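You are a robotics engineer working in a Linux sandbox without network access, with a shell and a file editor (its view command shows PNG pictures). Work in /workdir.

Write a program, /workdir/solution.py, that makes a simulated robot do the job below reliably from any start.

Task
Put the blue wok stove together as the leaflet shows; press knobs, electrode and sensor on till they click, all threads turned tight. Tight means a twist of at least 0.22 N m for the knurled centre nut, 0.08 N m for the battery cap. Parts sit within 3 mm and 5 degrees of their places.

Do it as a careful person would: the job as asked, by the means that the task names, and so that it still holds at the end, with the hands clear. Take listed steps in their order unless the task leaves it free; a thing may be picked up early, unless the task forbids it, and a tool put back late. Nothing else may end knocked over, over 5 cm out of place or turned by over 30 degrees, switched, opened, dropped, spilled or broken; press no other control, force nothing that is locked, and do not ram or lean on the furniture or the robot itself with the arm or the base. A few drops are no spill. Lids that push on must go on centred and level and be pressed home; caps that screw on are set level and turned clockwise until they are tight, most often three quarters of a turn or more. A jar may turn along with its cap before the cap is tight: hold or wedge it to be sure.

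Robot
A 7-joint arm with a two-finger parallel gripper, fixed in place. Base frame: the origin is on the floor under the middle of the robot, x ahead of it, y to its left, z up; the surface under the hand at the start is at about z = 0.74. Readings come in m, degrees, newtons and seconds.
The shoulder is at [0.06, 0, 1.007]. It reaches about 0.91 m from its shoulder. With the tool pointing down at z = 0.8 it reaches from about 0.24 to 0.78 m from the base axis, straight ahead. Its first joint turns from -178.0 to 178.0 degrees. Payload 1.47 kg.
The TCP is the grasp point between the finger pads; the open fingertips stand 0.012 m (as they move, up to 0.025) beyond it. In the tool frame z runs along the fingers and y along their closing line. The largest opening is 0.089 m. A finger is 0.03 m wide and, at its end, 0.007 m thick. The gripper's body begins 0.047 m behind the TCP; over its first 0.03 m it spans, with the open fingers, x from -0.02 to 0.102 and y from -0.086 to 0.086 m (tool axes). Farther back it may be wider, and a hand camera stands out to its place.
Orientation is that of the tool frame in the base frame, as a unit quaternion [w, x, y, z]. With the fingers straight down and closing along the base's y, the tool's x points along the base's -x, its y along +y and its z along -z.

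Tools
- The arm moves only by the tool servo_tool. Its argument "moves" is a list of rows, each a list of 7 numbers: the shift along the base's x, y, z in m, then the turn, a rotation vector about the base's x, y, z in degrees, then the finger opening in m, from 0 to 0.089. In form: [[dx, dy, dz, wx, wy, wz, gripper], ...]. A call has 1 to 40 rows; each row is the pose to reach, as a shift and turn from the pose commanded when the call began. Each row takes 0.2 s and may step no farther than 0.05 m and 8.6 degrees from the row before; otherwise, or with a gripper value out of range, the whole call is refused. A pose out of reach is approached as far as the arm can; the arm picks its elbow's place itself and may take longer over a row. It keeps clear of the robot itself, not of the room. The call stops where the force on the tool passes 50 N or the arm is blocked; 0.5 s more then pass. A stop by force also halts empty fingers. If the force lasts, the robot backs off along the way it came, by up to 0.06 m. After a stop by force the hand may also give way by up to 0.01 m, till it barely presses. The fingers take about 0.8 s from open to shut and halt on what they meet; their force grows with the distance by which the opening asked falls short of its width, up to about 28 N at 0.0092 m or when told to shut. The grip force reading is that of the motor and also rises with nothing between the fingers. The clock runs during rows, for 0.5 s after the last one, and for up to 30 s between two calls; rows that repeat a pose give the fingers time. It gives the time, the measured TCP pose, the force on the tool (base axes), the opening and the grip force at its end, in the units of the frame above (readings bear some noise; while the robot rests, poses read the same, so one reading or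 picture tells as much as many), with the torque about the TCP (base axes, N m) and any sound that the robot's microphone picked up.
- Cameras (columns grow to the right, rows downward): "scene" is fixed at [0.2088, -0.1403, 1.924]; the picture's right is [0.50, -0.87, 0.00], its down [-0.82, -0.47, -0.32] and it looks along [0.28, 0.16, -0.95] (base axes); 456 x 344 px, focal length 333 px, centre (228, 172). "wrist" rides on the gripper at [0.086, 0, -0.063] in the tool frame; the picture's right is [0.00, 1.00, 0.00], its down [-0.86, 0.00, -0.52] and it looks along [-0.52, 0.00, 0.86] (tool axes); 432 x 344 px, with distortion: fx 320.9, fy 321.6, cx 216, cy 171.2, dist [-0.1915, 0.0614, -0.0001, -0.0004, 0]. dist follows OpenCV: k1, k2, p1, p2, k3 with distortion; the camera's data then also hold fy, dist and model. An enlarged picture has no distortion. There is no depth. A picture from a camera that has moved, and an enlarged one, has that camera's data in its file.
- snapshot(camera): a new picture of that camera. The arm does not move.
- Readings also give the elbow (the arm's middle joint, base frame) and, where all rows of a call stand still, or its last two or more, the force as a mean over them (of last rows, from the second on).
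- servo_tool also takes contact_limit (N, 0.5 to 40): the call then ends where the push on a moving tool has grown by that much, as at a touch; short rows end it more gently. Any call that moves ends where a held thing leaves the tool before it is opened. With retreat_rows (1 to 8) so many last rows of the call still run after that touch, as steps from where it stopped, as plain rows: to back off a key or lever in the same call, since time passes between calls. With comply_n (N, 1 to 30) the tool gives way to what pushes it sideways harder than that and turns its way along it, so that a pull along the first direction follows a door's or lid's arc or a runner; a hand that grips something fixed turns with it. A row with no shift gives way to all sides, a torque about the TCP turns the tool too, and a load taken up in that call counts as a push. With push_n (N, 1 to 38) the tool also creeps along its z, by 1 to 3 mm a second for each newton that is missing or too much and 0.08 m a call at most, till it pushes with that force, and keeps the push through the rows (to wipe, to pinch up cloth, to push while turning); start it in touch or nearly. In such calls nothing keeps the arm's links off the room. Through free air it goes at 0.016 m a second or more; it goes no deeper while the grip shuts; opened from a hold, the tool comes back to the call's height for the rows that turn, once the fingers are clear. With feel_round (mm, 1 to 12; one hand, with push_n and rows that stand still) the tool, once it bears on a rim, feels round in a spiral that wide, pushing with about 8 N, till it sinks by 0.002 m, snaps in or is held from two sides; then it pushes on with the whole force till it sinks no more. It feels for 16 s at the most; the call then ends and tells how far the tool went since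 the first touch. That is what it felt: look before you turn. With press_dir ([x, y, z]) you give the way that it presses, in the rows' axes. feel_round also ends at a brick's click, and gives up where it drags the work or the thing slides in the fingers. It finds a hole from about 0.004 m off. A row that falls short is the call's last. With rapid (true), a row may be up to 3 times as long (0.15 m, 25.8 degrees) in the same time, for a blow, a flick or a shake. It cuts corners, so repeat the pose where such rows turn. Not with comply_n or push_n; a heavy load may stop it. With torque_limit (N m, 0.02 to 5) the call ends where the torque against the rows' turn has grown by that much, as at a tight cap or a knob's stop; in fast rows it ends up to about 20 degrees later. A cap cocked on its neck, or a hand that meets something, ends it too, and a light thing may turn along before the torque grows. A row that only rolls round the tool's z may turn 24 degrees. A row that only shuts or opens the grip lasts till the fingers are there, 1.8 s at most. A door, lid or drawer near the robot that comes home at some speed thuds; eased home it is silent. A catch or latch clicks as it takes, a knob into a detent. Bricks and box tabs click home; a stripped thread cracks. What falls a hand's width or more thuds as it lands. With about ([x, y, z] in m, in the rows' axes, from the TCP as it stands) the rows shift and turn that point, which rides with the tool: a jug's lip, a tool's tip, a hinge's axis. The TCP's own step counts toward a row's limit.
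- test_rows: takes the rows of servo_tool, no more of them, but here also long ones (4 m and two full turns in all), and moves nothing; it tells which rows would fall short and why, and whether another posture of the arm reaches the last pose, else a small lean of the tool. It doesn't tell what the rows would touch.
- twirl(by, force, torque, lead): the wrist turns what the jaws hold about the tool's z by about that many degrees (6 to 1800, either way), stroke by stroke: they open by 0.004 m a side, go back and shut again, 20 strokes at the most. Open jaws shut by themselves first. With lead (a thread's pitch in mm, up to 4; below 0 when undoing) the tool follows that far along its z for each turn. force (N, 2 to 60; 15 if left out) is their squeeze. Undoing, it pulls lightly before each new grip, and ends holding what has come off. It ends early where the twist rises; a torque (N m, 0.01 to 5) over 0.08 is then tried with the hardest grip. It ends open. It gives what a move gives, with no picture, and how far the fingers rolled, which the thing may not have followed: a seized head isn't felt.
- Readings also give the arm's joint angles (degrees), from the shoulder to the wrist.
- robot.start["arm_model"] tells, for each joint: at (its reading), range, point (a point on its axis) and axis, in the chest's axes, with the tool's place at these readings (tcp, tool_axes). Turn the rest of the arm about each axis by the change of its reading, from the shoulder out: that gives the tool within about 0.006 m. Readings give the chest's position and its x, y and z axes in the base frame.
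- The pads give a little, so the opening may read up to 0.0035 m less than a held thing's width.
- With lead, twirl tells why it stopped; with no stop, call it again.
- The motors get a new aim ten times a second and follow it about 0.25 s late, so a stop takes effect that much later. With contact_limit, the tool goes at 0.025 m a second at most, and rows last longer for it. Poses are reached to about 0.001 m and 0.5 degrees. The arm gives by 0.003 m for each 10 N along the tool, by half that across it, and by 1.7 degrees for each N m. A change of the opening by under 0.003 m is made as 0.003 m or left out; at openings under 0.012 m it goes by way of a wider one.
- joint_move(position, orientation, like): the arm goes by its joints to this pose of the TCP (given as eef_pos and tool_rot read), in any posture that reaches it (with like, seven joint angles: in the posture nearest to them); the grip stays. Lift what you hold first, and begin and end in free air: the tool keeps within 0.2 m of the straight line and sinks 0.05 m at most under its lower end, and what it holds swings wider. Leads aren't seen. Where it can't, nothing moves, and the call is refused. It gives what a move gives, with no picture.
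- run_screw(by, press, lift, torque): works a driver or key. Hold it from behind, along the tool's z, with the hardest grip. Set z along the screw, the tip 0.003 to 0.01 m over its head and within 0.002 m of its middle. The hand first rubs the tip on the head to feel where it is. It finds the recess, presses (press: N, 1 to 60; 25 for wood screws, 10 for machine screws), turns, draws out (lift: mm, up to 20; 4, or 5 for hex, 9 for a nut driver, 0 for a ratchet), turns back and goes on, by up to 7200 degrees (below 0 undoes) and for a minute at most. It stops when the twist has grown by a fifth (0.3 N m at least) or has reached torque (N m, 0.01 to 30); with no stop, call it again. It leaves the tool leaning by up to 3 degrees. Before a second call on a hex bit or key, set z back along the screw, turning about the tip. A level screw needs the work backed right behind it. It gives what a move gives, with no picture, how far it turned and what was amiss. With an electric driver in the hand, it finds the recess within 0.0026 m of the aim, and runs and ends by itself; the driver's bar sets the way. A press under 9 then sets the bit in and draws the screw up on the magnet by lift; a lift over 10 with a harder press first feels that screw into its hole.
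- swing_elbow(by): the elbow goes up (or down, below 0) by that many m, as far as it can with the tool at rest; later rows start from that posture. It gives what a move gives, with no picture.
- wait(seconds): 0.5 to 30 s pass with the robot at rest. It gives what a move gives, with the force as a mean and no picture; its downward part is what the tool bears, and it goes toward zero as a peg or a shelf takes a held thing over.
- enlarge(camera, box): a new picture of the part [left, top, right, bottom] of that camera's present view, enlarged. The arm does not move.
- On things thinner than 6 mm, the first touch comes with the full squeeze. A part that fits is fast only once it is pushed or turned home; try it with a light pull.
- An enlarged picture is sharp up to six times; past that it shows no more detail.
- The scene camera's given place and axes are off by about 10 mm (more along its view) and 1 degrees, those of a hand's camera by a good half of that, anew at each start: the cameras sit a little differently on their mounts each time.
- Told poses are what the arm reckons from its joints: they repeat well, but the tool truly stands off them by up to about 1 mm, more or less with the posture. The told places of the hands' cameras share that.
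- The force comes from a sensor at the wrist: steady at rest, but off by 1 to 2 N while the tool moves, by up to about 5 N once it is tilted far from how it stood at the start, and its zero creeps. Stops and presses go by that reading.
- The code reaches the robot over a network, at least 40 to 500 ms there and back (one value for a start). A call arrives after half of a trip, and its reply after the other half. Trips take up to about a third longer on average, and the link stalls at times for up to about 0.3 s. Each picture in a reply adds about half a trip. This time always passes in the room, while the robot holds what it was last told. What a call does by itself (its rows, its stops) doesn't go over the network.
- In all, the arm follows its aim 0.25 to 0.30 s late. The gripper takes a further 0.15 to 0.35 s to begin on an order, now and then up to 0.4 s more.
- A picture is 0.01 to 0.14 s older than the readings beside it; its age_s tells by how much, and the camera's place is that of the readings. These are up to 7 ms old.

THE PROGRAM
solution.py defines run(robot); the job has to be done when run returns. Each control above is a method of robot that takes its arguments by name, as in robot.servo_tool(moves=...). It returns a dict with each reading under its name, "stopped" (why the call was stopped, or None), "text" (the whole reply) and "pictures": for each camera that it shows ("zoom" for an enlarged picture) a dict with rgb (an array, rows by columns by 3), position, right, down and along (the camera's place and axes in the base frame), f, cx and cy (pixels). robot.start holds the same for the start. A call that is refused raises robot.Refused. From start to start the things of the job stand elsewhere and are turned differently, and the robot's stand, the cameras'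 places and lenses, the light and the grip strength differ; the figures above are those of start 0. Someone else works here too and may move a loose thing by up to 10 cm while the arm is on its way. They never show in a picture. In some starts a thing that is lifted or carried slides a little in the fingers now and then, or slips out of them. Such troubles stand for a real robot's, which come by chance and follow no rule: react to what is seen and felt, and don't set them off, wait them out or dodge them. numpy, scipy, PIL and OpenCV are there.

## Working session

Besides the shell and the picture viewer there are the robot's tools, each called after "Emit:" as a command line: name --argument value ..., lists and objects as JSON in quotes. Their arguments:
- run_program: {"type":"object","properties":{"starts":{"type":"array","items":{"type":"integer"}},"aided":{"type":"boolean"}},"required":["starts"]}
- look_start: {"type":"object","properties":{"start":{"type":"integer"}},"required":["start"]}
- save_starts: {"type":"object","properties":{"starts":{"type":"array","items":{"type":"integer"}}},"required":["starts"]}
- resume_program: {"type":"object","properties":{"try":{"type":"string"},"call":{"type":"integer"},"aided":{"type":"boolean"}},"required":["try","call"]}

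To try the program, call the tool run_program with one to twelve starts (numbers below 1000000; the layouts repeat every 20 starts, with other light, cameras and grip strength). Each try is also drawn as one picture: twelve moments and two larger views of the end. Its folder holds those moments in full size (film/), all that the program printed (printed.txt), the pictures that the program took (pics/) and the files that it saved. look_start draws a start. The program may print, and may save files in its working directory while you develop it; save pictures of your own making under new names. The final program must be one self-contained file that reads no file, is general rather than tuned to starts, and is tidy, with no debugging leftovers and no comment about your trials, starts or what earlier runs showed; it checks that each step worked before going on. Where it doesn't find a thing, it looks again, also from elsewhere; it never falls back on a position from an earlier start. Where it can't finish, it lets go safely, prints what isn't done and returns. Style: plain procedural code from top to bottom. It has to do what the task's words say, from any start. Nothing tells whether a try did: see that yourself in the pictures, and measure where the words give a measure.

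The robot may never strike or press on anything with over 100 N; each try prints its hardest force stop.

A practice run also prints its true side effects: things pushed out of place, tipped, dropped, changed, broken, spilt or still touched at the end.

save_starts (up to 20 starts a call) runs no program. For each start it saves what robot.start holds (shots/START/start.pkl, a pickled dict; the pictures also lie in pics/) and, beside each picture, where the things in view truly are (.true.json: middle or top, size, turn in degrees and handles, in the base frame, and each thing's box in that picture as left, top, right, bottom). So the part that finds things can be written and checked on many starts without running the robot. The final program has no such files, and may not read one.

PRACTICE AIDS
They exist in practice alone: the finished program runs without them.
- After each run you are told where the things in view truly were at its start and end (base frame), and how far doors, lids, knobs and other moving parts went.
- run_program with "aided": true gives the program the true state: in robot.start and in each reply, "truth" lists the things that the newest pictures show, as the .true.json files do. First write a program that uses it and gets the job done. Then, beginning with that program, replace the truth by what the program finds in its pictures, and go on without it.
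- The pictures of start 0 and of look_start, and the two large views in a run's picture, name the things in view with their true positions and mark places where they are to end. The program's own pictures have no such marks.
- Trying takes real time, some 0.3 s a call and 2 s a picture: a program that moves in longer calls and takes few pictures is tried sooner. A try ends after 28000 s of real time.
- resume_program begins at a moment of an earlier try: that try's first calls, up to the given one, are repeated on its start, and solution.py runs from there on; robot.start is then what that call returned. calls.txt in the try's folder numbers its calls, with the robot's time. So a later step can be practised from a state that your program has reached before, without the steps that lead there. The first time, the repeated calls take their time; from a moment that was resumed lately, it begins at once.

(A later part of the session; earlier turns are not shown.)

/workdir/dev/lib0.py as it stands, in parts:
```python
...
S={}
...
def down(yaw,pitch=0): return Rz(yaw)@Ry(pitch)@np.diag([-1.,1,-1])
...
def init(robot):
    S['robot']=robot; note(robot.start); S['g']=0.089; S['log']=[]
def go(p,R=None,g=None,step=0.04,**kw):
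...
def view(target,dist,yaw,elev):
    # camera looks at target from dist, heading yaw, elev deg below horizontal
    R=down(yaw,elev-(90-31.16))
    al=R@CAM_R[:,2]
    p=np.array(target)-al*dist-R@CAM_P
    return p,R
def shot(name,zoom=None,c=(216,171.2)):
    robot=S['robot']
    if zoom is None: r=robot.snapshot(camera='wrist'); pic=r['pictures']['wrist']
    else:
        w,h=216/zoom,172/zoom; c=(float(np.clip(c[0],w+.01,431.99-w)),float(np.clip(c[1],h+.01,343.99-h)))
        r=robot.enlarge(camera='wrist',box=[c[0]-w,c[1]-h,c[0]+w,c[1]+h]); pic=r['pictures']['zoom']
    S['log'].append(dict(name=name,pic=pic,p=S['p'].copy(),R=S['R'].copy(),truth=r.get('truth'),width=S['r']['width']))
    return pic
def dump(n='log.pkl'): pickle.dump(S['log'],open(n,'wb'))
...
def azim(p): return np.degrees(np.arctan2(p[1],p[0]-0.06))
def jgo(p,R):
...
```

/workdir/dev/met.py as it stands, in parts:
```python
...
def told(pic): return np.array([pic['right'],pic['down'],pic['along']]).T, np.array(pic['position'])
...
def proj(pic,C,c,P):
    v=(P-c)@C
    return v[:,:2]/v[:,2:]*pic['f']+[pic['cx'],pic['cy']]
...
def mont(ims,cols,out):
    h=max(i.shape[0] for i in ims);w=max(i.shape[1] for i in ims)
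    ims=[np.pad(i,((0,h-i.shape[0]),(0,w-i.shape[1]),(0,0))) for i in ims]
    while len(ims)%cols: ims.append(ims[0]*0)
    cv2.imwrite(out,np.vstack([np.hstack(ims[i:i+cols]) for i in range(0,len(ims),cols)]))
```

View /workdir/tmp/a.png

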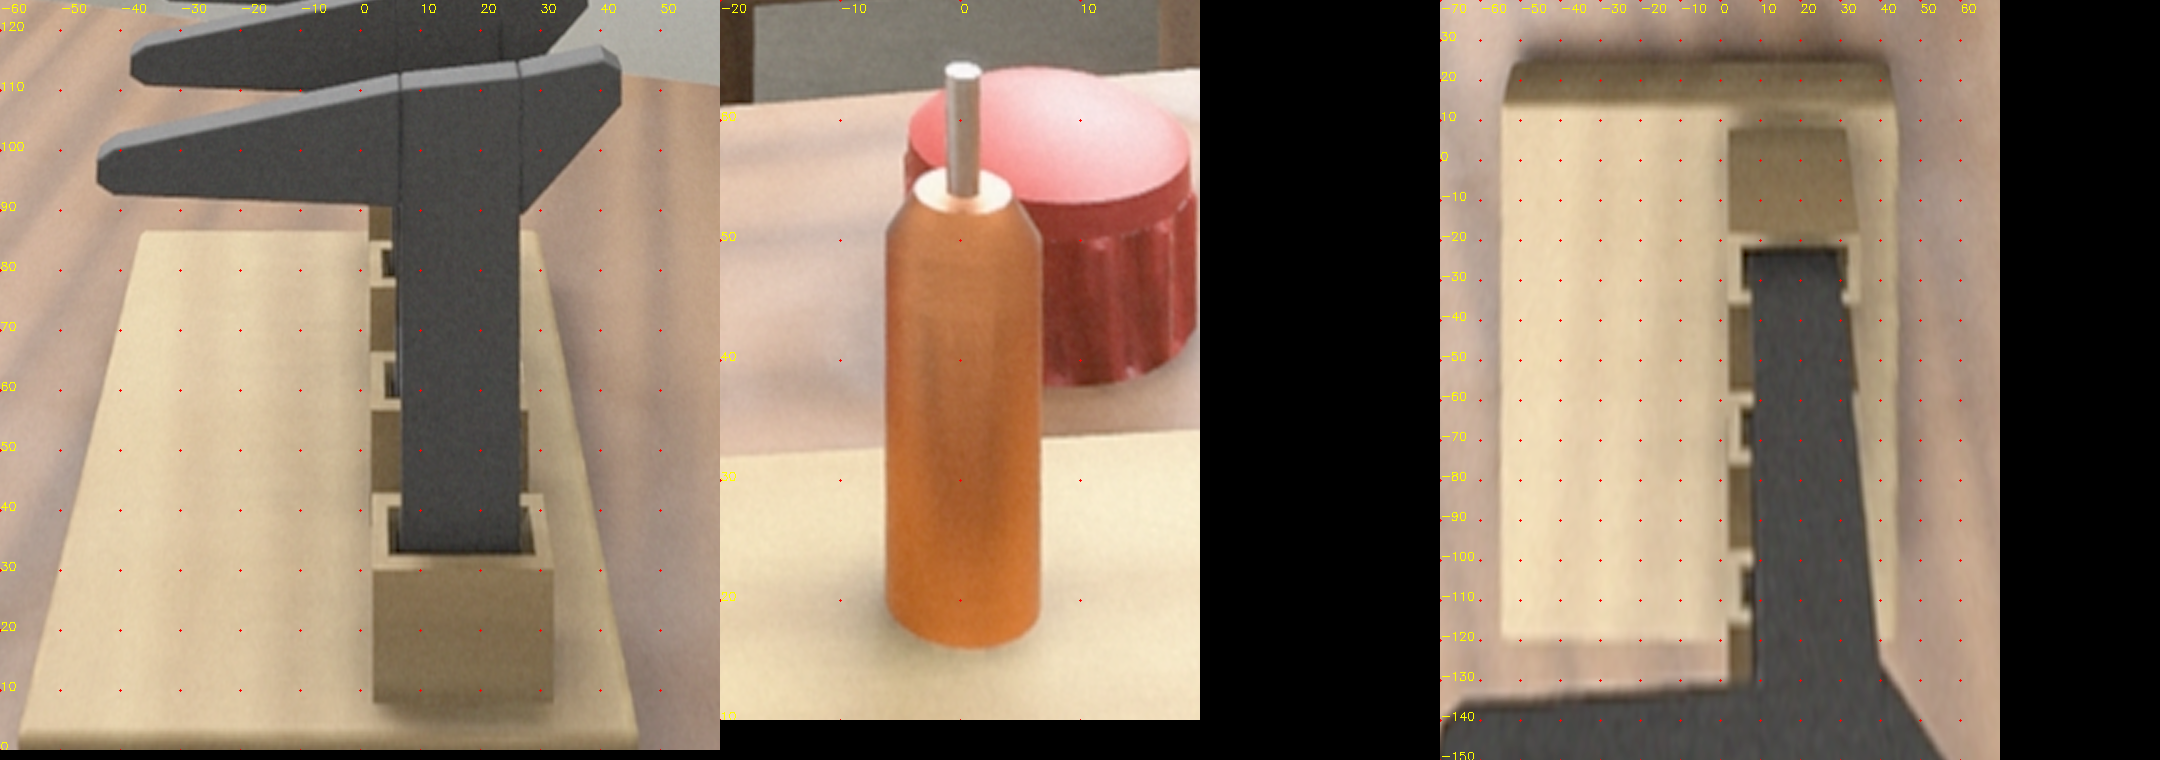

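```bash
cd /workdir; cat dev/lib0.py > solution.py; cat >> solution.py <<'E'
def sshot(name,P,half):
    pic=S['robot'].start['pictures']['scene']; v=np.array(P)-pic['position']
    u=pic['f']*(v@pic['right'])/(v@pic['along'])+pic['cx']; w=pic['f']*(v@pic['down'])/(v@pic['along'])+pic['cy']
    h=half*pic['f']/(v@pic['along'])
    r=S['robot'].enlarge(camera='scene',box=[max(0,u-h*1.325),max(0,w-h),min(456,u+h*1.325),min(344,w+h)])
    S['log'].append(dict(name=name,pic=r['pictures']['zoom'],p=S['p'].copy(),R=S['R'].copy(),width=S['r']['width']))
def run(robot):
    init(robot)
    go([0.45,0.05,1.1],down(0))
    jgo([0.45,0.0,1.15],down(-90))
    p=np.array([0.52,-0.14,1.12]); c=robot.start['pictures']['scene']['position']
    v=(c-p)/np.linalg.norm(c-p); z=np.array([0.3,-1,0]); z=z-v*(v@z); z/=np.linalg.norm(z)
    for x in (v,np.cross(v,z),-v):
        R=np.array([x,np.cross(z,x),z]).T
        if not jgo(p,R): continue
        for g in (0.089,0.045,0.016):
            go(S['p'],g=g); go(S['p'],g=g)
            sshot('g',p-z*0.08,0.13)
    dump()
E
```

```text
(no output)
```

Emit:
run_program --starts '[0]' --aided true

```text
start 0: the program ran to its end; ended at 47 s after 32 calls; force stops 0; side effects: none; picture: runs/009_start0/film.png
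truly, at the start (base frame, m): wok stove body middle [0.534, 0.03, 0.792], turned -90.0 degrees; drip pan middle [0.425, 0.277, 0.749], turned -9.0 degrees; air collar middle [0.546, 0.216, 0.749], turned -117.0 degrees; burner body middle [0.652, -0.185, 0.754], turned -91.0 degrees; large flame ring middle [0.417, 0.441, 0.753], turned 102.0 degrees; small flame ring middle [0.668, 0.218, 0.75], turned -83.0 degrees; burner cap middle [0.45, -0.138, 0.748], turned 16.0 degrees; wind shield middle [0.689, 0.395, 0.77], turned 23.0 degrees; igniter battery middle [0.553, -0.138, 0.765], turned -33.0 degrees; pan support middle [0.644, -0.34, 0.803], turned -15.0 degrees; pan support middle [0.635, -0.375, 0.803], turned -15.0 degrees; pan support middle [0.625, -0.409, 0.803], turned -15.0 degrees; pan support middle [0.616, -0.444, 0.803], turned -15.0 degrees; knurled centre nut middle [0.543, -0.247, 0.75], turned -177.0 degrees; battery cap middle [0.523, -0.339, 0.757], turned 107.0 degrees; valve knob middle [0.346, -0.223, 0.751], turned 158.0 degrees
truly, at the end (base frame, m): wok stove body middle [0.534, 0.03, 0.792], turned -90.0 degrees; drip pan middle [0.425, 0.277, 0.749], turned -9.0 degrees; burner body middle [0.652, -0.185, 0.754], turned -91.0 degrees; large flame ring middle [0.417, 0.441, 0.753], turned 102.0 degrees; small flame ring middle [0.668, 0.218, 0.75], turned -83.0 degrees; burner cap middle [0.45, -0.138, 0.748], turned 16.0 degrees; wind shield middle [0.689, 0.395, 0.77], turned 23.0 degrees; igniter battery middle [0.553, -0.138, 0.765], turned -33.0 degrees; pan support middle [0.644, -0.34, 0.803], turned -15.0 degrees; pan support middle [0.635, -0.375, 0.803], turned -15.0 degrees; pan support middle [0.625, -0.409,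 0.803], turned -15.0 degrees; pan support middle [0.616, -0.444, 0.803], turned -15.0 degrees; knurled centre nut middle [0.543, -0.247, 0.75], turned -177.0 degrees; battery cap middle [0.523, -0.339, 0.757], turned 107.0 degrees; valve knob middle [0.346, -0.223, 0.751], turned 158.0 degrees; valve knob middle [0.452, -0.453, 0.751], turned 56.0 degrees
7.7, 132.4, -91.8, 88.4, 149.9] [-0.5, 0.0, 0.5]
go [ 0.5201 -0.1402  1.1203] err [ 0.   0.  -0.1] [0. 0. 0.] None [-45.2, -5.9, 57.7, 132.4, -91.8, 88.4, 149.9] [-0.5, 0.0, 0.7]
go [ 0.5201 -0.1402  1.1202] err [0. 0. 0.] [0. 0. 0.] None [-45.2, -5.9, 57.7, 132.4, -91.8, 88.4, 149.9] [-0.6, 0.1, 0.4]
go [ 0.5201 -0.1402  1.1202] err [0. 0. 0.] [0. 0. 0.] None [-45.2, -5.9, 57.7, 132.4, -91.8, 88.4, 149.9] [-0.4, 0.0, 0.5]
go [ 0.5201 -0.1402  1.1202] err [0.  0.  0.1] [0. 0. 0.] None [-45.2, -5.9, 57.7, 132.4, -91.8, 88.4, 149.9] [-0.4, 0.0, 0.5]
go [ 0.5201 -0.1402  1.1203] err [0. 0. 0.] [0. 0. 0.] None [-45.2, -5.9, 57.7, 132.4, -91.8, 88.4, 149.9] [-0.6, 0.1, 0.4]
jgo [ 0.52 -0.14  1.12] err [0.4 0.4 0.2] [ 0.24  0.18 -0.13] None [-75.5, -29.7, 79.1, 132.8, -78.8, 66.0, 58.7] [-0.1, -0.1, 0.4] 22.6
go [ 0.5204 -0.1396  1.1202] err [-0.1 -0.2 -0.2] [-0.16 -0.02 -0.03] None [-75.4, -29.6, 79.0, 132.8, -78.8, 66.0, 58.8] [-0.3, -0.2, 0.5]
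go [ 0.5203 -0.1398  1.12  ] err [0. 0. 0.] [0. 0. 0.] None [-75.4, -29.6, 79.0, 132.8, -78.8, 66.0, 58.8] [-0.3, -0.2, 0.5]
go [ 0.5203 -0.1398  1.12  ] err [-0.2 -0.1  0. ] [0. 0. 0.] None [-75.4, -29.7, 78.9, 132.9, -78.9, 66.0, 58.8] [-0.4, 0.1, 0.6]
go [ 0.5201 -0.1399  1.12  ] err [0. 0. 0.] [0. 0. 0.] None [-75.3, -29.7, 78.9, 132.9, -78.9, 66.0, 58.8] [-0.7, 0.2, 0.5]
go [ 0.5201 -0.1399  1.12  ] err [0. 0. 0.] [0. 0. 0.] None [-75.3, -29.7, 78.9, 132.9, -78.9, 66.0, 58.8] [-0.5, -0.1, 0.4]
go [ 0.5201 -0.1399  1.12  ] err [0. 0. 0.] [0. 0. 0.] None [-75.3, -29.7, 78.9, 132.9, -78.9, 66.0, 58.8] [-0.5, 0.1, 0.6]
jgo [ 0.52 -0.14  1.12] err [-0.6 -0.7  0.2] [ 0.14  0.02 -0.01] None [-72.7, -23.7, 78.4, 132.8, -82.3, 71.5, -30.5] [-0.7, 0.0, 0.5] 35.8
go [ 0.5194 -0.1407  1.1202] err [ 0.1  0.5 -0.1] [ 0.01  0.11 -0.11] None [-72.6, -23.7, 78.4, 132.8, -82.3, 71.5, -30.4] [-0.6, 0.2, 0.5]
go [ 0.5195 -0.1402  1.1201] err [0. 0. 0.] [0. 0. 0.] None [-72.6, -23.7, 78.4, 132.8, -82.3, 71.5, -30.4] [-0.5, 0.0, 0.3]
go [ 0.5195 -0.1402  1.1201] err [ 0.4  0.  -0.1] [0. 0. 0.] None [-72.7, -23.7, 78.5, 132.7, -82.3, 71.6, -30.4] [-0.4, 0.0, 0.3]
go [ 0.5199 -0.1402  1.12  ] err [ 0.  -0.1  0. ] [0. 0. 0.] None [-72.7, -23.7, 78.5, 132.7, -82.3, 71.6, -30.4] [-0.4, 0.4, 0.3]
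go [ 0.5199 -0.1403  1.12  ] err [0. 0. 0.] [0. 0. 0.] None [-72.7, -23.7, 78.5, 132.7, -82.3, 71.6, -30.4] [-0.4, 0.3, 0.5]
go [ 0.5199 -0.1403  1.12  ] err [0. 0. 0.] [0. 0. 0.] None [-72.7, -23.7, 78.5, 132.7, -82.3, 71.6, -30.4] [-0.4, 0.2, 0.2]
```

```bash
cd /workdir; cat > dev/m6.py <<'E'
import sys; sys.path.insert(0,'dev')
from met import *
log=pickle.load(open('runs/009_start0/log.pkl','rb'))
def rect(pic,O,u,v,a0,a1,b0,b1,k):
    A,B=np.meshgrid(np.arange(a0,a1,1/k),np.arange(b1,b0,-1/k))
    P=np.array(O)+(A.ravel()[:,None]*u+B.ravel()[:,None]*v)/1000
    uv=(proj(pic,*told(pic),P)-.5).astype('f4')
    im=cv2.remap(pic['rgb'],uv[:,0].reshape(A.shape),uv[:,1].reshape(A.shape),cv2.INTER_CUBIC)[:,:,::-1].copy()
    for a in range(a0//20*20,a1,20):
        for b in range(b0//20*20,b1+1,20): cv2.circle(im,(int((a-a0)*k),int((b1-b)*k)),1,(0,0,255),-1)
        cv2.putText(im,str(a),(int((a-a0)*k),12),0,.35,(0,255,255))
    for b in range(b0//20*20,b1,20): cv2.putText(im,str(b),(0,int((b1-b)*k)),0,.35,(0,255,255))
    return im
ims=[]
for i,e in enumerate(log):
    R=e['R']; v=e['pic']['position']-e['p']
    u=R[:,1] if abs(v@R[:,0])>abs(v@R[:,1]) else R[:,0]
    if i in (0,1,2,4,7,8): ims.append(rect(e['pic'],e['p'],u,-R[:,2],-130,130,-50,230,2.3))
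mont(ims,3,'tmp/a.png')
E
python3 dev/m6.py
```

```text
(no output)
```

View /workdir/tmp/a.png

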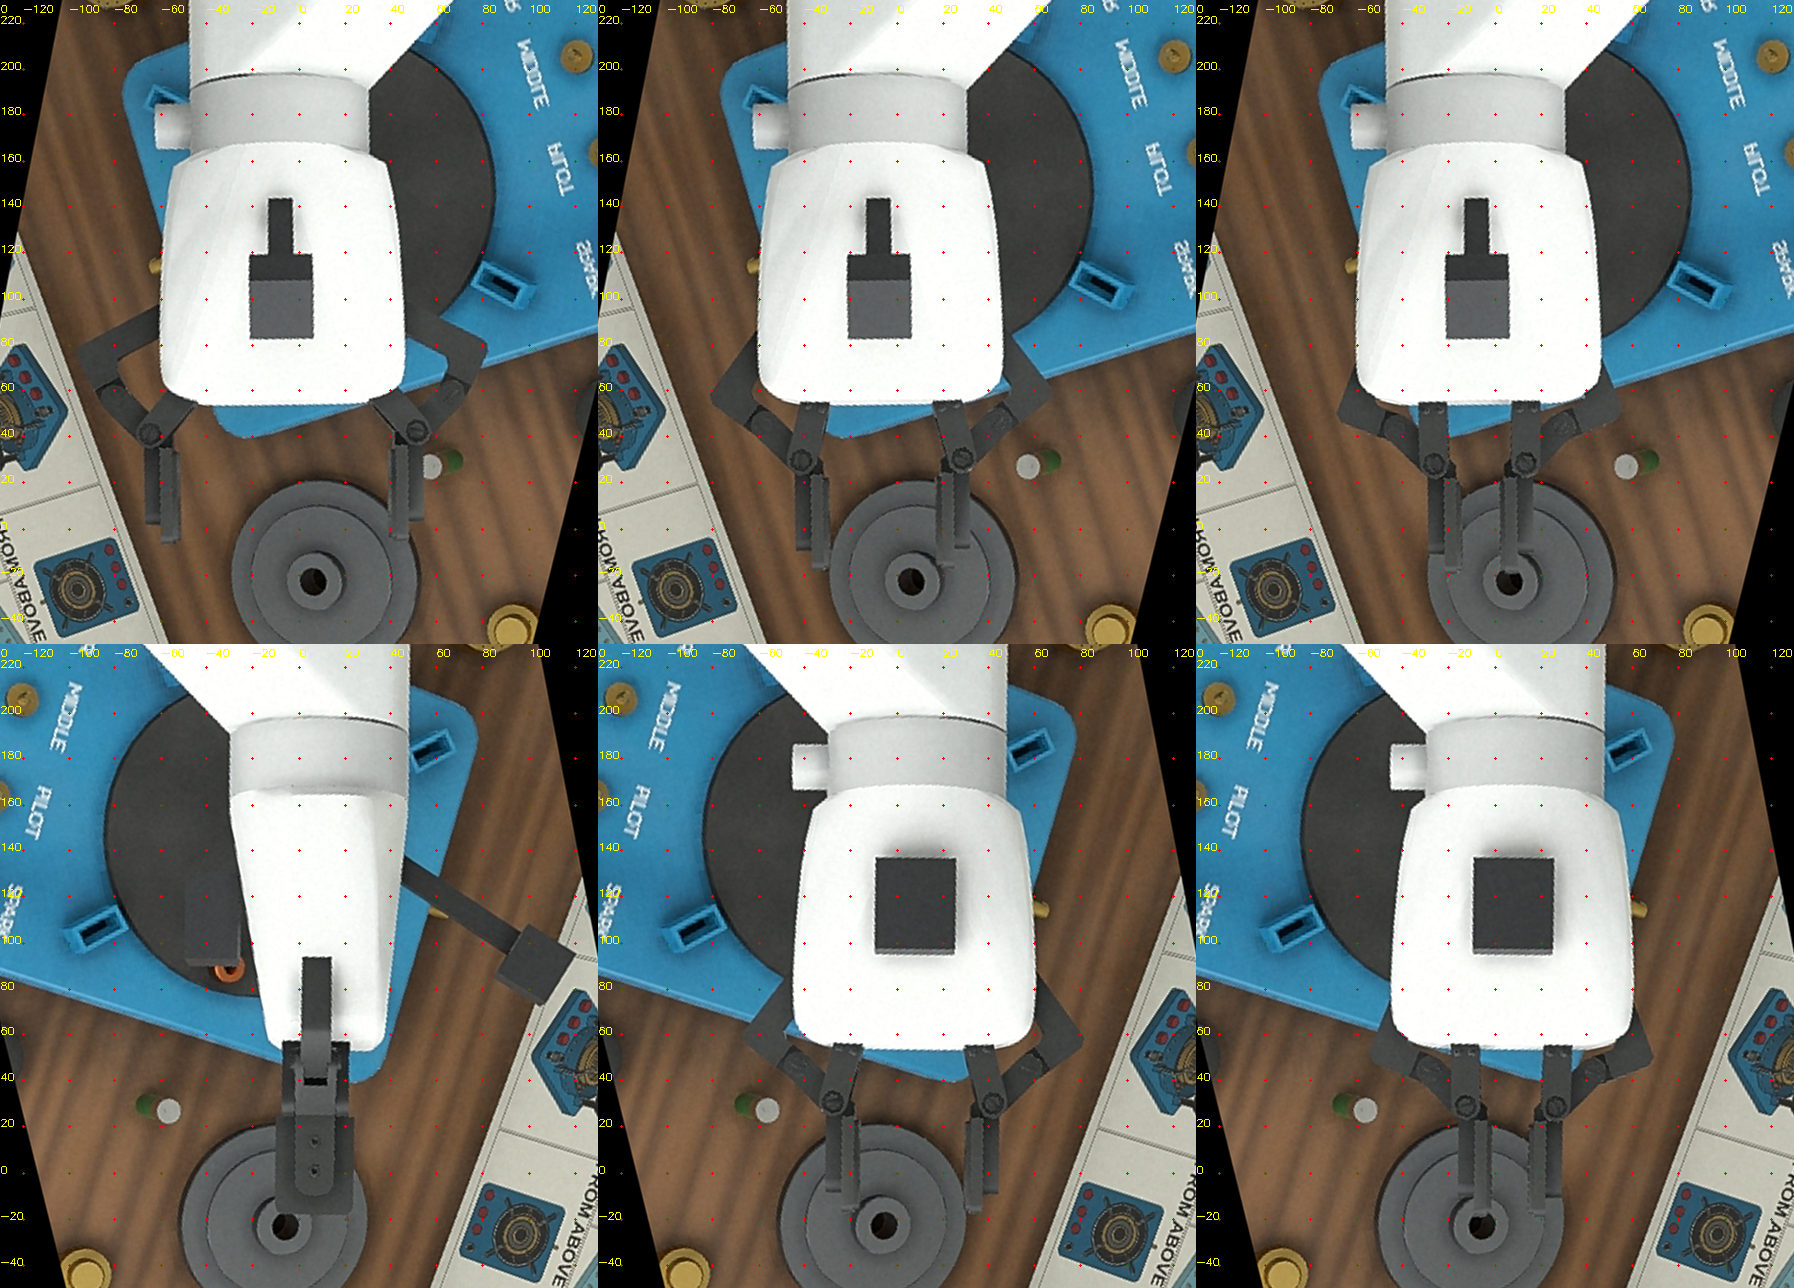

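```bash
cd /workdir; cat dev/lib0.py > solution.py; cat >> solution.py <<'E'
import builtins
def run(robot):
    global print
    print=lambda *a:None
    init(robot)
    st=[t for t in robot.start['truth'] if t['name']=='wok stove body'][0]
    c=np.array(st['centre']); az=azim(c)
    go([*S['p'][:2],1.12])
    for k,da in enumerate((0,35,-25,-52)):
        a=az+da; u=np.array([np.cos(np.radians(a)),np.sin(np.radians(a)),0])
        if not jgo(*view(np.array([0.06,0,0.74])+u*0.52,0.58,a+180,90)): builtins.print('no',k); continue
        shot('wide',1.01)
        for cc in ((115,92),(317,92),(115,252),(317,252)): shot('tile',1.88,cc)
    ya=np.radians(st['yaw']+90); ex=np.array([np.cos(ya),np.sin(ya),0]); ey=np.array([-ex[1],ex[0],0])
    stud=c+ex*0.026; stud[2]=0.79
    for rel in (45,135,225,315):
        if not jgo(*view(stud-ex*0.04,0.30,az+rel,58.84)): builtins.print('no',rel); continue
        shot('stove',1.01)
        for a,b in ((-.12,-.055),(-.12,.055),(.04,-.05),(.04,.05)): shot('cal',2.8,proj(stud+ex*a+ey*b))
    dump()
E
```

```text
(no output)
```

Emit:
run_program --starts '[0,1,2,3,4,5,6,7,8,9]' --aided true

```text
start 0: the program ran to its end; ended at 45 s after 49 calls; force stops 0; side effects: none; picture: runs/010_start0/film.png
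truly, at the start (base frame, m): wok stove body middle [0.534, 0.03, 0.792], turned -90.0 degrees; drip pan middle [0.425, 0.277, 0.749], turned -9.0 degrees; air collar middle [0.546, 0.216, 0.749], turned -117.0 degrees; burner body middle [0.652, -0.185, 0.754], turned -91.0 degrees; large flame ring middle [0.417, 0.441, 0.753], turned 102.0 degrees; small flame ring middle [0.668, 0.218, 0.75], turned -83.0 degrees; burner cap middle [0.45, -0.138, 0.748], turned 16.0 degrees; wind shield middle [0.689, 0.395, 0.77], turned 23.0 degrees; igniter battery middle [0.553, -0.138, 0.765], turned -33.0 degrees; pan support middle [0.644, -0.34, 0.803], turned -15.0 degrees; pan support middle [0.635, -0.375, 0.803], turned -15.0 degrees; pan support middle [0.625, -0.409, 0.803], turned -15.0 degrees; pan support middle [0.616, -0.444, 0.803], turned -15.0 degrees; knurled centre nut middle [0.543, -0.247, 0.75], turned -177.0 degrees; battery cap middle [0.523, -0.339, 0.757], turned 107.0 degrees; valve knob middle [0.346, -0.223, 0.751], turned 158.0 degrees
truly, at the end (base frame, m): wok stove body middle [0.534, 0.03, 0.792], turned -90.0 degrees; drip pan middle [0.425, 0.277, 0.749], turned -9.0 degrees; air collar middle [0.546, 0.216, 0.749], turned -117.0 degrees; burner body middle [0.652, -0.185, 0.754], turned -91.0 degrees; large flame ring middle [0.417, 0.441, 0.753], turned 102.0 degrees; small flame ring middle [0.668, 0.218, 0.75], turned -83.0 degrees; burner cap middle [0.45, -0.138, 0.748], turned 16.0 degrees; wind shield middle [0.689, 0.395, 0.77], turned 23.0 degrees; igniter battery middle [0.553, -0.138, 0.765], turned -33.0 degrees; pan support middle [0.644, -0.34, 0.803], turned -15.0 degrees; pan support middle [0.635, -0.375, 0.803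], turned -15.0 degrees; pan support middle [0.625, -0.409, 0.803], turned -15.0 degrees; pan support middle [0.616, -0.444, 0.803], turned -15.0 degrees; knurled centre nut middle [0.543, -0.247, 0.75], turned -177.0 degrees; spark electrode middle [0.45, -0.269, 0.776], turned -86.0 degrees; flame sensor middle [0.454, -0.319, 0.776], turned -86.0 degrees

start 1: the program ran to its end; ended at 47 s after 49 calls; force stops 0; side effects: none; picture: runs/010_start1/film.png
truly, at the start (base frame, m): wok stove body middle [0.502, -0.011, 0.792], turned -89.0 degrees; drip pan middle [0.414, 0.239, 0.749], turned -100.0 degrees; air collar middle [0.583, 0.144, 0.749], turned -2.0 degrees; burner body middle [0.563, -0.237, 0.754], turned -75.0 degrees; large flame ring middle [0.416, 0.408, 0.753], turned -91.0 degrees; small flame ring middle [0.71, 0.167, 0.75], turned -104.0 degrees; burner cap middle [0.567, -0.475, 0.748], turned -67.0 degrees; wind shield middle [0.617, 0.33, 0.77], turned -90.0 degrees; igniter battery middle [0.586, -0.39, 0.765], turned 166.0 degrees; pan support middle [0.759, -0.366, 0.803], turned -28.0 degrees; pan support middle [0.742, -0.398, 0.803], turned -28.0 degrees; pan support middle [0.725, -0.43, 0.803], turned -28.0 degrees; pan support middle [0.708, -0.462, 0.803], turned -28.0 degrees; knurled centre nut middle [0.355, -0.34, 0.75], turned -165.0 degrees; spark electrode middle [0.419, -0.323, 0.776], turned -77.0 degrees; battery cap middle [0.538, -0.345, 0.757], turned -7.0 degrees
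truly, at the end (base frame, m): wok stove body middle [0.502, -0.011, 0.792], turned -89.0 degrees; drip pan middle [0.414, 0.239, 0.749], turned -100.0 degrees; air collar middle [0.583, 0.144, 0.749], turned -2.0 degrees; burner body middle [0.563, -0.237, 0.754], turned -75.0 degrees; large flame ring middle [0.416, 0.408, 0.753], turned -91.0 degrees; small flame ring middle [0.71, 0.167, 0.75], turned -104.0 degrees; burner cap middle [0.567, -0.475, 0.748], turned -67.0 degrees; wind shield middle [0.617, 0.33, 0.77], turned -90.0 degrees; igniter battery middle [0.586, -0.39, 0.765], turned 166.0 degrees; pan support middle [0.759, -0.366, 0.803], turned -28.0 degrees; pan support middle [0.742, -0.398, 0.803], turned -28.0 degrees; pan support middle [0.725, -0.43, 0.803], turned -28.0 degrees; pan support middle [0.708, -0.462, 0.803], turned -28.0 degrees; knurled centre nut middle [0.355, -0.34, 0.75], turned -165.0 degrees; spark electrode middle [0.419, -0.323, 0.776], turned -77.0 degrees; flame sensor middle [0.431, -0.372, 0.776], turned -77.0 degrees

start 2: the program ran to its end; ended at 26 s after 49 calls; force stops 0; side effects: none; picture: runs/010_start2/film.png
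truly, at the start (base frame, m): wok stove body middle [0.45, -0.35, 0.792], turned -139.0 degrees; drip pan middle [0.512, -0.09, 0.749], turned -141.0 degrees; air collar middle [0.649, -0.3, 0.749], turned 51.0 degrees; burner body middle [0.347, -0.573, 0.754], turned -136.0 degrees; large flame ring middle [0.688, 0.072, 0.753], turned 36.0 degrees; small flame ring middle [0.593, -0.227, 0.75], turned -141.0 degrees; burner cap middle [0.128, -0.535, 0.748], turned 72.0 degrees; wind shield middle [0.757, -0.146, 0.77], turned 54.0 degrees; pan support middle [0.319, -0.68, 0.803], turned -45.0 degrees; pan support middle [0.294, -0.705, 0.803], turned -45.0 degrees; pan support middle [0.268, -0.731, 0.803], turned -45.0 degrees; pan support middle [0.242, -0.756, 0.803], turned -45.0 degrees; knurled centre nut middle [0.034, -0.578, 0.75], turned 23.0 degrees; battery cap middle [0.154, -0.665, 0.757], turned -58.0 degrees; valve knob middle [0.066, -0.438, 0.751], turned -68.0 degrees; valve knob middle [0.361, -0.103, 0.751], turned 167.0 degrees
truly, at the end (base frame, m): wok stove body middle [0.45, -0.35, 0.792], turned -139.0 degrees; drip pan middle [0.512, -0.09, 0.749], turned -141.0 degrees; air collar middle [0.649, -0.3, 0.749], turned 51.0 degrees; burner body middle [0.347, -0.573, 0.754], turned -136.0 degrees; large flame ring middle [0.688, 0.072, 0.753], turned 36.0 degrees; small flame ring middle [0.593, -0.227, 0.75], turned -141.0 degrees; burner cap middle [0.128, -0.535, 0.748], turned 72.0 degrees; wind shield middle [0.757, -0.146, 0.77], turned 54.0 degrees; igniter battery middle [0.115, -0.644, 0.765], turned -47.0 degrees; pan support middle [0.319, -0.68, 0.803], turned -45.0 degrees; pan support middle [0.294, -0.705,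 0.803], turned -45.0 degrees; pan support middle [0.268, -0.731, 0.803], turned -45.0 degrees; pan support middle [0.242, -0.756, 0.803], turned -45.0 degrees; knurled centre nut middle [0.034, -0.578, 0.75], turned 23.0 degrees; spark electrode middle [0.214, -0.385, 0.776], turned -134.0 degrees; flame sensor middle [0.18, -0.421, 0.776], turned -134.0 degrees

start 3: the program ran to its end; ended at 42 s after 49 calls; force stops 0; side effects: none; picture: runs/010_start3/film.png
truly, at the start (base frame, m): wok stove body middle [0.524, 0.022, 0.792], turned -91.0 degrees; drip pan middle [0.426, 0.228, 0.749], turned -90.0 degrees; air collar middle [0.536, 0.182, 0.749], turned -29.0 degrees; burner body middle [0.602, -0.19, 0.754], turned -79.0 degrees; large flame ring middle [0.399, 0.415, 0.753], turned 73.0 degrees; small flame ring middle [0.745, 0.196, 0.75], turned -65.0 degrees; burner cap middle [0.793, -0.224, 0.748], turned 2.0 degrees; wind shield middle [0.635, 0.384, 0.77], turned 161.0 degrees; igniter battery middle [0.743, -0.274, 0.765], turned -174.0 degrees; pan support middle [0.618, -0.294, 0.803], turned -2.0 degrees; pan support middle [0.617, -0.33, 0.803], turned -2.0 degrees; pan support middle [0.616, -0.366, 0.803], turned -2.0 degrees; pan support middle [0.614, -0.402, 0.803], turned -2.0 degrees; knurled centre nut middle [0.367, -0.155, 0.75], turned 8.0 degrees; battery cap middle [0.554, -0.524, 0.757], turned 15.0 degrees; valve knob middle [0.376, -0.215, 0.751], turned -8.0 degrees
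truly, at the end (base frame, m): wok stove body middle [0.524, 0.022, 0.792], turned -91.0 degrees; drip pan middle [0.426, 0.228, 0.749], turned -90.0 degrees; air collar middle [0.536, 0.182, 0.749], turned -29.0 degrees; burner body middle [0.602, -0.19, 0.754], turned -79.0 degrees; large flame ring middle [0.399, 0.415, 0.753], turned 73.0 degrees; small flame ring middle [0.745, 0.196, 0.75], turned -65.0 degrees; burner cap middle [0.793, -0.224, 0.748], turned 2.0 degrees; wind shield middle [0.635, 0.384, 0.77], turned 161.0 degrees; igniter battery middle [0.743, -0.274, 0.765], turned -174.0 degrees; pan support middle [0.618, -0.294, 0.803], turned -2.0 degrees; pan support middle [0.617, -0.33, 0.803], turned -2.0 degrees; pan support middle [0.616, -0.366, 0.803], turned -2.0 degrees; pan support middle [0.614, -0.402, 0.803], turned -2.0 degrees; knurled centre nut middle [0.367, -0.155, 0.75], turned 8.0 degrees; flame sensor middle [0.48, -0.33, 0.776], turned -99.0 degrees; battery cap middle [0.554, -0.524, 0.757], turned 15.0 degrees

start 4: the program ran to its end; ended at 26 s after 49 calls; force stops 0; side effects: none; picture: runs/010_start4/film.png
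truly, at the start (base frame, m): wok stove body middle [0.401, -0.296, 0.792], turned -133.0 degrees; drip pan middle [0.466, -0.056, 0.749], turned 129.0 degrees; air collar middle [0.563, -0.211, 0.749], turned 122.0 degrees; burner body middle [0.266, -0.464, 0.754], turned 138.0 degrees; large flame ring middle [0.655, 0.13, 0.753], turned -60.0 degrees; small flame ring middle [0.643, -0.094, 0.75], turned 38.0 degrees; burner cap middle [0.36, -0.541, 0.748], turned 32.0 degrees; wind shield middle [0.835, -0.169, 0.77], turned -48.0 degrees; igniter battery middle [0.331, -0.689, 0.765], turned 9.0 degrees; pan support middle [0.219, -0.564, 0.803], turned -47.0 degrees; pan support middle [0.193, -0.589, 0.803], turned -47.0 degrees; pan support middle [0.166, -0.613, 0.803], turned -47.0 degrees; pan support middle [0.14, -0.638, 0.803], turned -47.0 degrees; knurled centre nut middle [0.084, -0.552, 0.75], turned 108.0 degrees; battery cap middle [0.227, -0.36, 0.757], turned 9.0 degrees; valve knob middle [0.327, -0.075, 0.751], turned 39.0 degrees
truly, at the end (base frame, m): wok stove body middle [0.401, -0.296, 0.792], turned -133.0 degrees; drip pan middle [0.466, -0.056, 0.749], turned 129.0 degrees; air collar middle [0.563, -0.211, 0.749], turned 122.0 degrees; burner body middle [0.266, -0.464, 0.754], turned 138.0 degrees; large flame ring middle [0.655, 0.13, 0.753], turned -60.0 degrees; small flame ring middle [0.643, -0.094, 0.75], turned 38.0 degrees; burner cap middle [0.36, -0.541, 0.748], turned 32.0 degrees; wind shield middle [0.835, -0.169, 0.77], turned -48.0 degrees; igniter battery middle [0.331, -0.689, 0.765], turned 9.0 degrees; pan support middle [0.219, -0.564, 0.803], turned -47.0 degrees; pan support middle [0.193, -0.589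, 0.803], turned -47.0 degrees; pan support middle [0.166, -0.613, 0.803], turned -47.0 degrees; pan support middle [0.14, -0.638, 0.803], turned -47.0 degrees; knurled centre nut middle [0.084, -0.552, 0.75], turned 108.0 degrees; battery cap middle [0.227, -0.36, 0.757], turned 9.0 degrees; valve knob middle [-0.01, -0.46, 0.751], turned 48.0 degrees

start 5: the program ran to its end; ended at 50 s after 49 calls; force stops 0; side effects: none; picture: runs/010_start5/film.png
truly, at the start (base frame, m): wok stove body middle [0.484, 0.03, 0.792], turned -90.0 degrees; drip pan middle [0.363, 0.255, 0.749], turned -87.0 degrees; air collar middle [0.492, 0.243, 0.749], turned 53.0 degrees; burner body middle [0.564, -0.192, 0.754], turned -166.0 degrees; large flame ring middle [0.352, 0.486, 0.753], turned 96.0 degrees; small flame ring middle [0.558, 0.259, 0.75], turned 92.0 degrees; burner cap middle [0.44, -0.153, 0.748], turned -173.0 degrees; wind shield middle [0.601, 0.478, 0.77], turned 120.0 degrees; igniter battery middle [0.773, -0.303, 0.765], turned 152.0 degrees; pan support middle [0.546, -0.355, 0.803], turned -8.0 degrees; pan support middle [0.541, -0.391, 0.803], turned -8.0 degrees; pan support middle [0.536, -0.426, 0.803], turned -8.0 degrees; pan support middle [0.531, -0.462, 0.803], turned -8.0 degrees; knurled centre nut middle [0.407, -0.422, 0.75], turned 28.0 degrees; spark electrode middle [0.4, -0.265, 0.776], turned -90.0 degrees; flame sensor middle [0.4, -0.315, 0.776], turned -90.0 degrees
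truly, at the end (base frame, m): wok stove body middle [0.484, 0.03, 0.792], turned -90.0 degrees; drip pan middle [0.363, 0.255, 0.749], turned -87.0 degrees; air collar middle [0.492, 0.243, 0.749], turned 53.0 degrees; burner body middle [0.564, -0.192, 0.754], turned -166.0 degrees; large flame ring middle [0.352, 0.486, 0.753], turned 96.0 degrees; small flame ring middle [0.558, 0.259, 0.75], turned 92.0 degrees; burner cap middle [0.44, -0.153, 0.748], turned -173.0 degrees; wind shield middle [0.601, 0.478, 0.77], turned 120.0 degrees; igniter battery middle [0.773, -0.303, 0.765], turned 152.0 degrees; pan support middle [0.546, -0.355, 0.803], turned -8.0 degrees; pan support middle [0.541, -0.391, 0.803], turned -8.0 degrees; pan support middle [0.536, -0.426, 0.803], turned -8.0 degrees; pan support middle [0.531, -0.462, 0.803], turned -8.0 degrees; knurled centre nut middle [0.407, -0.422, 0.75], turned 28.0 degrees; spark electrode middle [0.4, -0.265, 0.776], turned -90.0 degrees; flame sensor middle [0.4, -0.315, 0.776], turned -90.0 degrees

start 6: the program ran to its end; ended at 40 s after 49 calls; force stops 0; side effects: none; picture: runs/010_start6/film.png
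truly, at the start (base frame, m): wok stove body middle [0.465, -0.284, 0.792], turned -141.0 degrees; drip pan middle [0.521, 0.002, 0.749], turned -132.0 degrees; air collar middle [0.61, -0.078, 0.749], turned -127.0 degrees; burner body middle [0.317, -0.482, 0.754], turned -145.0 degrees; large flame ring middle [0.681, 0.116, 0.753], turned -153.0 degrees; small flame ring middle [0.633, -0.174, 0.75], turned -101.0 degrees; burner cap middle [0.284, -0.154, 0.748], turned -130.0 degrees; wind shield middle [0.819, -0.096, 0.77], turned -114.0 degrees; igniter battery middle [0.285, -0.342, 0.765], turned 122.0 degrees; pan support middle [0.284, -0.612, 0.803], turned -60.0 degrees; pan support middle [0.253, -0.63, 0.803], turned -60.0 degrees; pan support middle [0.222, -0.648, 0.803], turned -60.0 degrees; pan support middle [0.191, -0.666, 0.803], turned -60.0 degrees; knurled centre nut middle [0.227, -0.21, 0.75], turned -130.0 degrees; battery cap middle [0.017, -0.406, 0.757], turned -175.0 degrees; valve knob middle [0.186, -0.529, 0.751], turned 107.0 degrees
truly, at the end (base frame, m): wok stove body middle [0.465, -0.284, 0.792], turned -141.0 degrees; drip pan middle [0.521, 0.002, 0.749], turned -132.0 degrees; air collar middle [0.61, -0.078, 0.749], turned -127.0 degrees; burner body middle [0.317, -0.482, 0.754], turned -145.0 degrees; large flame ring middle [0.681, 0.116, 0.753], turned -153.0 degrees; small flame ring middle [0.633, -0.174, 0.75], turned -101.0 degrees; burner cap middle [0.284, -0.154, 0.748], turned -130.0 degrees; wind shield middle [0.819, -0.096, 0.77], turned -114.0 degrees; igniter battery middle [0.285, -0.342, 0.765], turned 122.0 degrees; pan support middle [0.284, -0.612, 0.803], turned -60.0 degrees; pan support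 middle [0.253, -0.63, 0.803], turned -60.0 degrees; pan support middle [0.222, -0.648, 0.803], turned -60.0 degrees; pan support middle [0.191, -0.666, 0.803], turned -60.0 degrees; knurled centre nut middle [0.227, -0.21, 0.75], turned -130.0 degrees; battery cap middle [0.017, -0.406, 0.757], turned -175.0 degrees; valve knob middle [0.186, -0.529, 0.751], turned 107.0 degrees

start 7: the program ran to its end; ended at 23 s after 49 calls; force stops 0; side effects: none; picture: runs/010_start7/film.png
truly, at the start (base frame, m): wok stove body middle [0.455, 0.032, 0.792], turned -89.0 degrees; drip pan middle [0.344, 0.257, 0.749], turned -102.0 degrees; air collar middle [0.52, 0.2, 0.749], turned 27.0 degrees; burner body middle [0.552, -0.195, 0.754], turned -78.0 degrees; large flame ring middle [0.357, 0.502, 0.753], turned -164.0 degrees; small flame ring middle [0.664, 0.215, 0.75], turned 6.0 degrees; wind shield middle [0.557, 0.417, 0.77], turned -96.0 degrees; igniter battery middle [0.712, -0.352, 0.765], turned -124.0 degrees; pan support middle [0.555, -0.35, 0.803], turned 18.0 degrees; pan support middle [0.566, -0.384, 0.803], turned 18.0 degrees; pan support middle [0.577, -0.418, 0.803], turned 18.0 degrees; pan support middle [0.589, -0.453, 0.803], turned 18.0 degrees; spark electrode middle [0.421, -0.219, 0.776], turned -94.0 degrees; flame sensor middle [0.417, -0.269, 0.776], turned -94.0 degrees; valve knob middle [0.355, -0.141, 0.751], turned 37.0 degrees; valve knob middle [0.43, -0.156, 0.751], turned -70.0 degrees
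truly, at the end (base frame, m): wok stove body middle [0.455, 0.032, 0.792], turned -89.0 degrees; drip pan middle [0.344, 0.257, 0.749], turned -102.0 degrees; air collar middle [0.52, 0.2, 0.749], turned 27.0 degrees; burner body middle [0.552, -0.195, 0.754], turned -78.0 degrees; large flame ring middle [0.357, 0.502, 0.753], turned -164.0 degrees; small flame ring middle [0.664, 0.215, 0.75], turned 6.0 degrees; burner cap middle [0.446, -0.413, 0.748], turned -136.0 degrees; wind shield middle [0.557, 0.417, 0.77], turned -96.0 degrees; igniter battery middle [0.712, -0.352, 0.765], turned -124.0 degrees; pan support middle [0.555, -0.35, 0.803], turned 18.0 degrees; pan support middle [0.566, -0.384, 0.803], turned 18.0 degrees; pan support middle [0.577, -0.418, 0.803], turned 18.0 degrees; pan support middle [0.589, -0.453, 0.803], turned 18.0 degrees; knurled centre nut middle [0.377, -0.435, 0.75], turned 126.0 degrees; flame sensor middle [0.417, -0.269, 0.776], turned -94.0 degrees; battery cap middle [0.333, -0.361, 0.757], turned 79.0 degrees

start 8: the program ran to its end; ended at 52 s after 49 calls; force stops 0; side effects: none; picture: runs/010_start8/film.png
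truly, at the start (base frame, m): wok stove body middle [0.399, -0.286, 0.792], turned -135.0 degrees; drip pan middle [0.507, -0.081, 0.749], turned -139.0 degrees; air collar middle [0.489, 0.051, 0.749], turned 135.0 degrees; burner body middle [0.307, -0.49, 0.754], turned -143.0 degrees; large flame ring middle [0.616, 0.126, 0.753], turned -93.0 degrees; small flame ring middle [0.573, -0.22, 0.75], turned -132.0 degrees; burner cap middle [0.324, -0.714, 0.748], turned 167.0 degrees; wind shield middle [0.77, -0.128, 0.77], turned 31.0 degrees; igniter battery middle [0.14, -0.351, 0.765], turned -67.0 degrees; pan support middle [0.2, -0.546, 0.803], turned -38.0 degrees; pan support middle [0.178, -0.574, 0.803], turned -38.0 degrees; pan support middle [0.156, -0.602, 0.803], turned -38.0 degrees; pan support middle [0.134, -0.631, 0.803], turned -38.0 degrees; knurled centre nut middle [0.022, -0.671, 0.75], turned -115.0 degrees; spark electrode middle [0.053, -0.43, 0.776], turned -98.0 degrees; flame sensor middle [0.046, -0.479, 0.776], turned -98.0 degrees
truly, at the end (base frame, m): wok stove body middle [0.399, -0.286, 0.792], turned -135.0 degrees; drip pan middle [0.507, -0.081, 0.749], turned -139.0 degrees; air collar middle [0.489, 0.051, 0.749], turned 135.0 degrees; burner body middle [0.307, -0.49, 0.754], turned -143.0 degrees; large flame ring middle [0.616, 0.126, 0.753], turned -93.0 degrees; small flame ring middle [0.573, -0.22, 0.75], turned -132.0 degrees; burner cap middle [0.324, -0.714, 0.748], turned 167.0 degrees; wind shield middle [0.77, -0.128, 0.77], turned 31.0 degrees; igniter battery middle [0.14, -0.351, 0.765], turned -67.0 degrees; pan support middle [0.2, -0.546, 0.803], turned -38.0 degrees; pan support middle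 [0.178, -0.574, 0.803], turned -38.0 degrees; pan support middle [0.156, -0.602, 0.803], turned -38.0 degrees; pan support middle [0.134, -0.631, 0.803], turned -38.0 degrees; knurled centre nut middle [0.022, -0.671, 0.75], turned -115.0 degrees; battery cap middle [-0.001, -0.599, 0.757], turned -53.0 degrees; valve knob middle [0.216, -0.349, 0.751], turned 74.0 degrees

start 9: the program ran to its end; ended at 30 s after 49 calls; force stops 0; side effects: none; picture: runs/010_start9/film.png
truly, at the start (base frame, m): wok stove body middle [0.525, 0.074, 0.792], turned -89.0 degrees; drip pan middle [0.415, 0.311, 0.749], turned -82.0 degrees; air collar middle [0.66, 0.241, 0.749], turned 76.0 degrees; burner body middle [0.662, -0.135, 0.754], turned -2.0 degrees; large flame ring middle [0.434, 0.479, 0.753], turned 108.0 degrees; small flame ring middle [0.574, 0.249, 0.75], turned 109.0 degrees; burner cap middle [0.496, -0.171, 0.748], turned 51.0 degrees; wind shield middle [0.673, 0.454, 0.77], turned -19.0 degrees; igniter battery middle [0.373, -0.1, 0.765], turned -117.0 degrees; pan support middle [0.663, -0.282, 0.803], turned 11.0 degrees; pan support middle [0.67, -0.317, 0.803], turned 11.0 degrees; pan support middle [0.677, -0.353, 0.803], turned 11.0 degrees; pan support middle [0.684, -0.388, 0.803], turned 11.0 degrees; knurled centre nut middle [0.398, -0.403, 0.75], turned -66.0 degrees; spark electrode middle [0.552, -0.264, 0.776], turned -88.0 degrees; flame sensor middle [0.554, -0.313, 0.776], turned -88.0 degrees
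truly, at the end (base frame, m): wok stove body middle [0.525, 0.074, 0.792], turned -89.0 degrees; drip pan middle [0.415, 0.311, 0.749], turned -82.0 degrees; air collar middle [0.66, 0.241, 0.749], turned 76.0 degrees; burner body middle [0.662, -0.135, 0.754], turned -2.0 degrees; large flame ring middle [0.434, 0.479, 0.753], turned 108.0 degrees; small flame ring middle [0.574, 0.249, 0.75], turned 109.0 degrees; burner cap middle [0.496, -0.171, 0.748], turned 51.0 degrees; wind shield middle [0.673, 0.454, 0.77], turned -19.0 degrees; igniter battery middle [0.373, -0.1, 0.765], turned -117.0 degrees; pan support middle [0.663, -0.282, 0.803], turned 11.0 degrees; pan support middle [0.67, -0.317, 0.803], turned 11.0 degrees; pan support middle [0.677, -0.353, 0.803], turned 11.0 degrees; pan support middle [0.684, -0.388, 0.803], turned 11.0 degrees; knurled centre nut middle [0.398, -0.403, 0.75], turned -66.0 degrees; battery cap middle [0.526, -0.443, 0.757], turned 79.0 degrees; valve knob middle [0.411, -0.333, 0.751], turned -49.0 degrees
```

```bash
ls /workdir/runs
```

```text
002_start0
003_start0
004_start0
005_start0
006_start0
007_start0
008_start0
009_start0
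010_start0
010_start1
010_start2
010_start3
010_start4
010_start5
010_start6
010_start7
010_start8
010_start9
```

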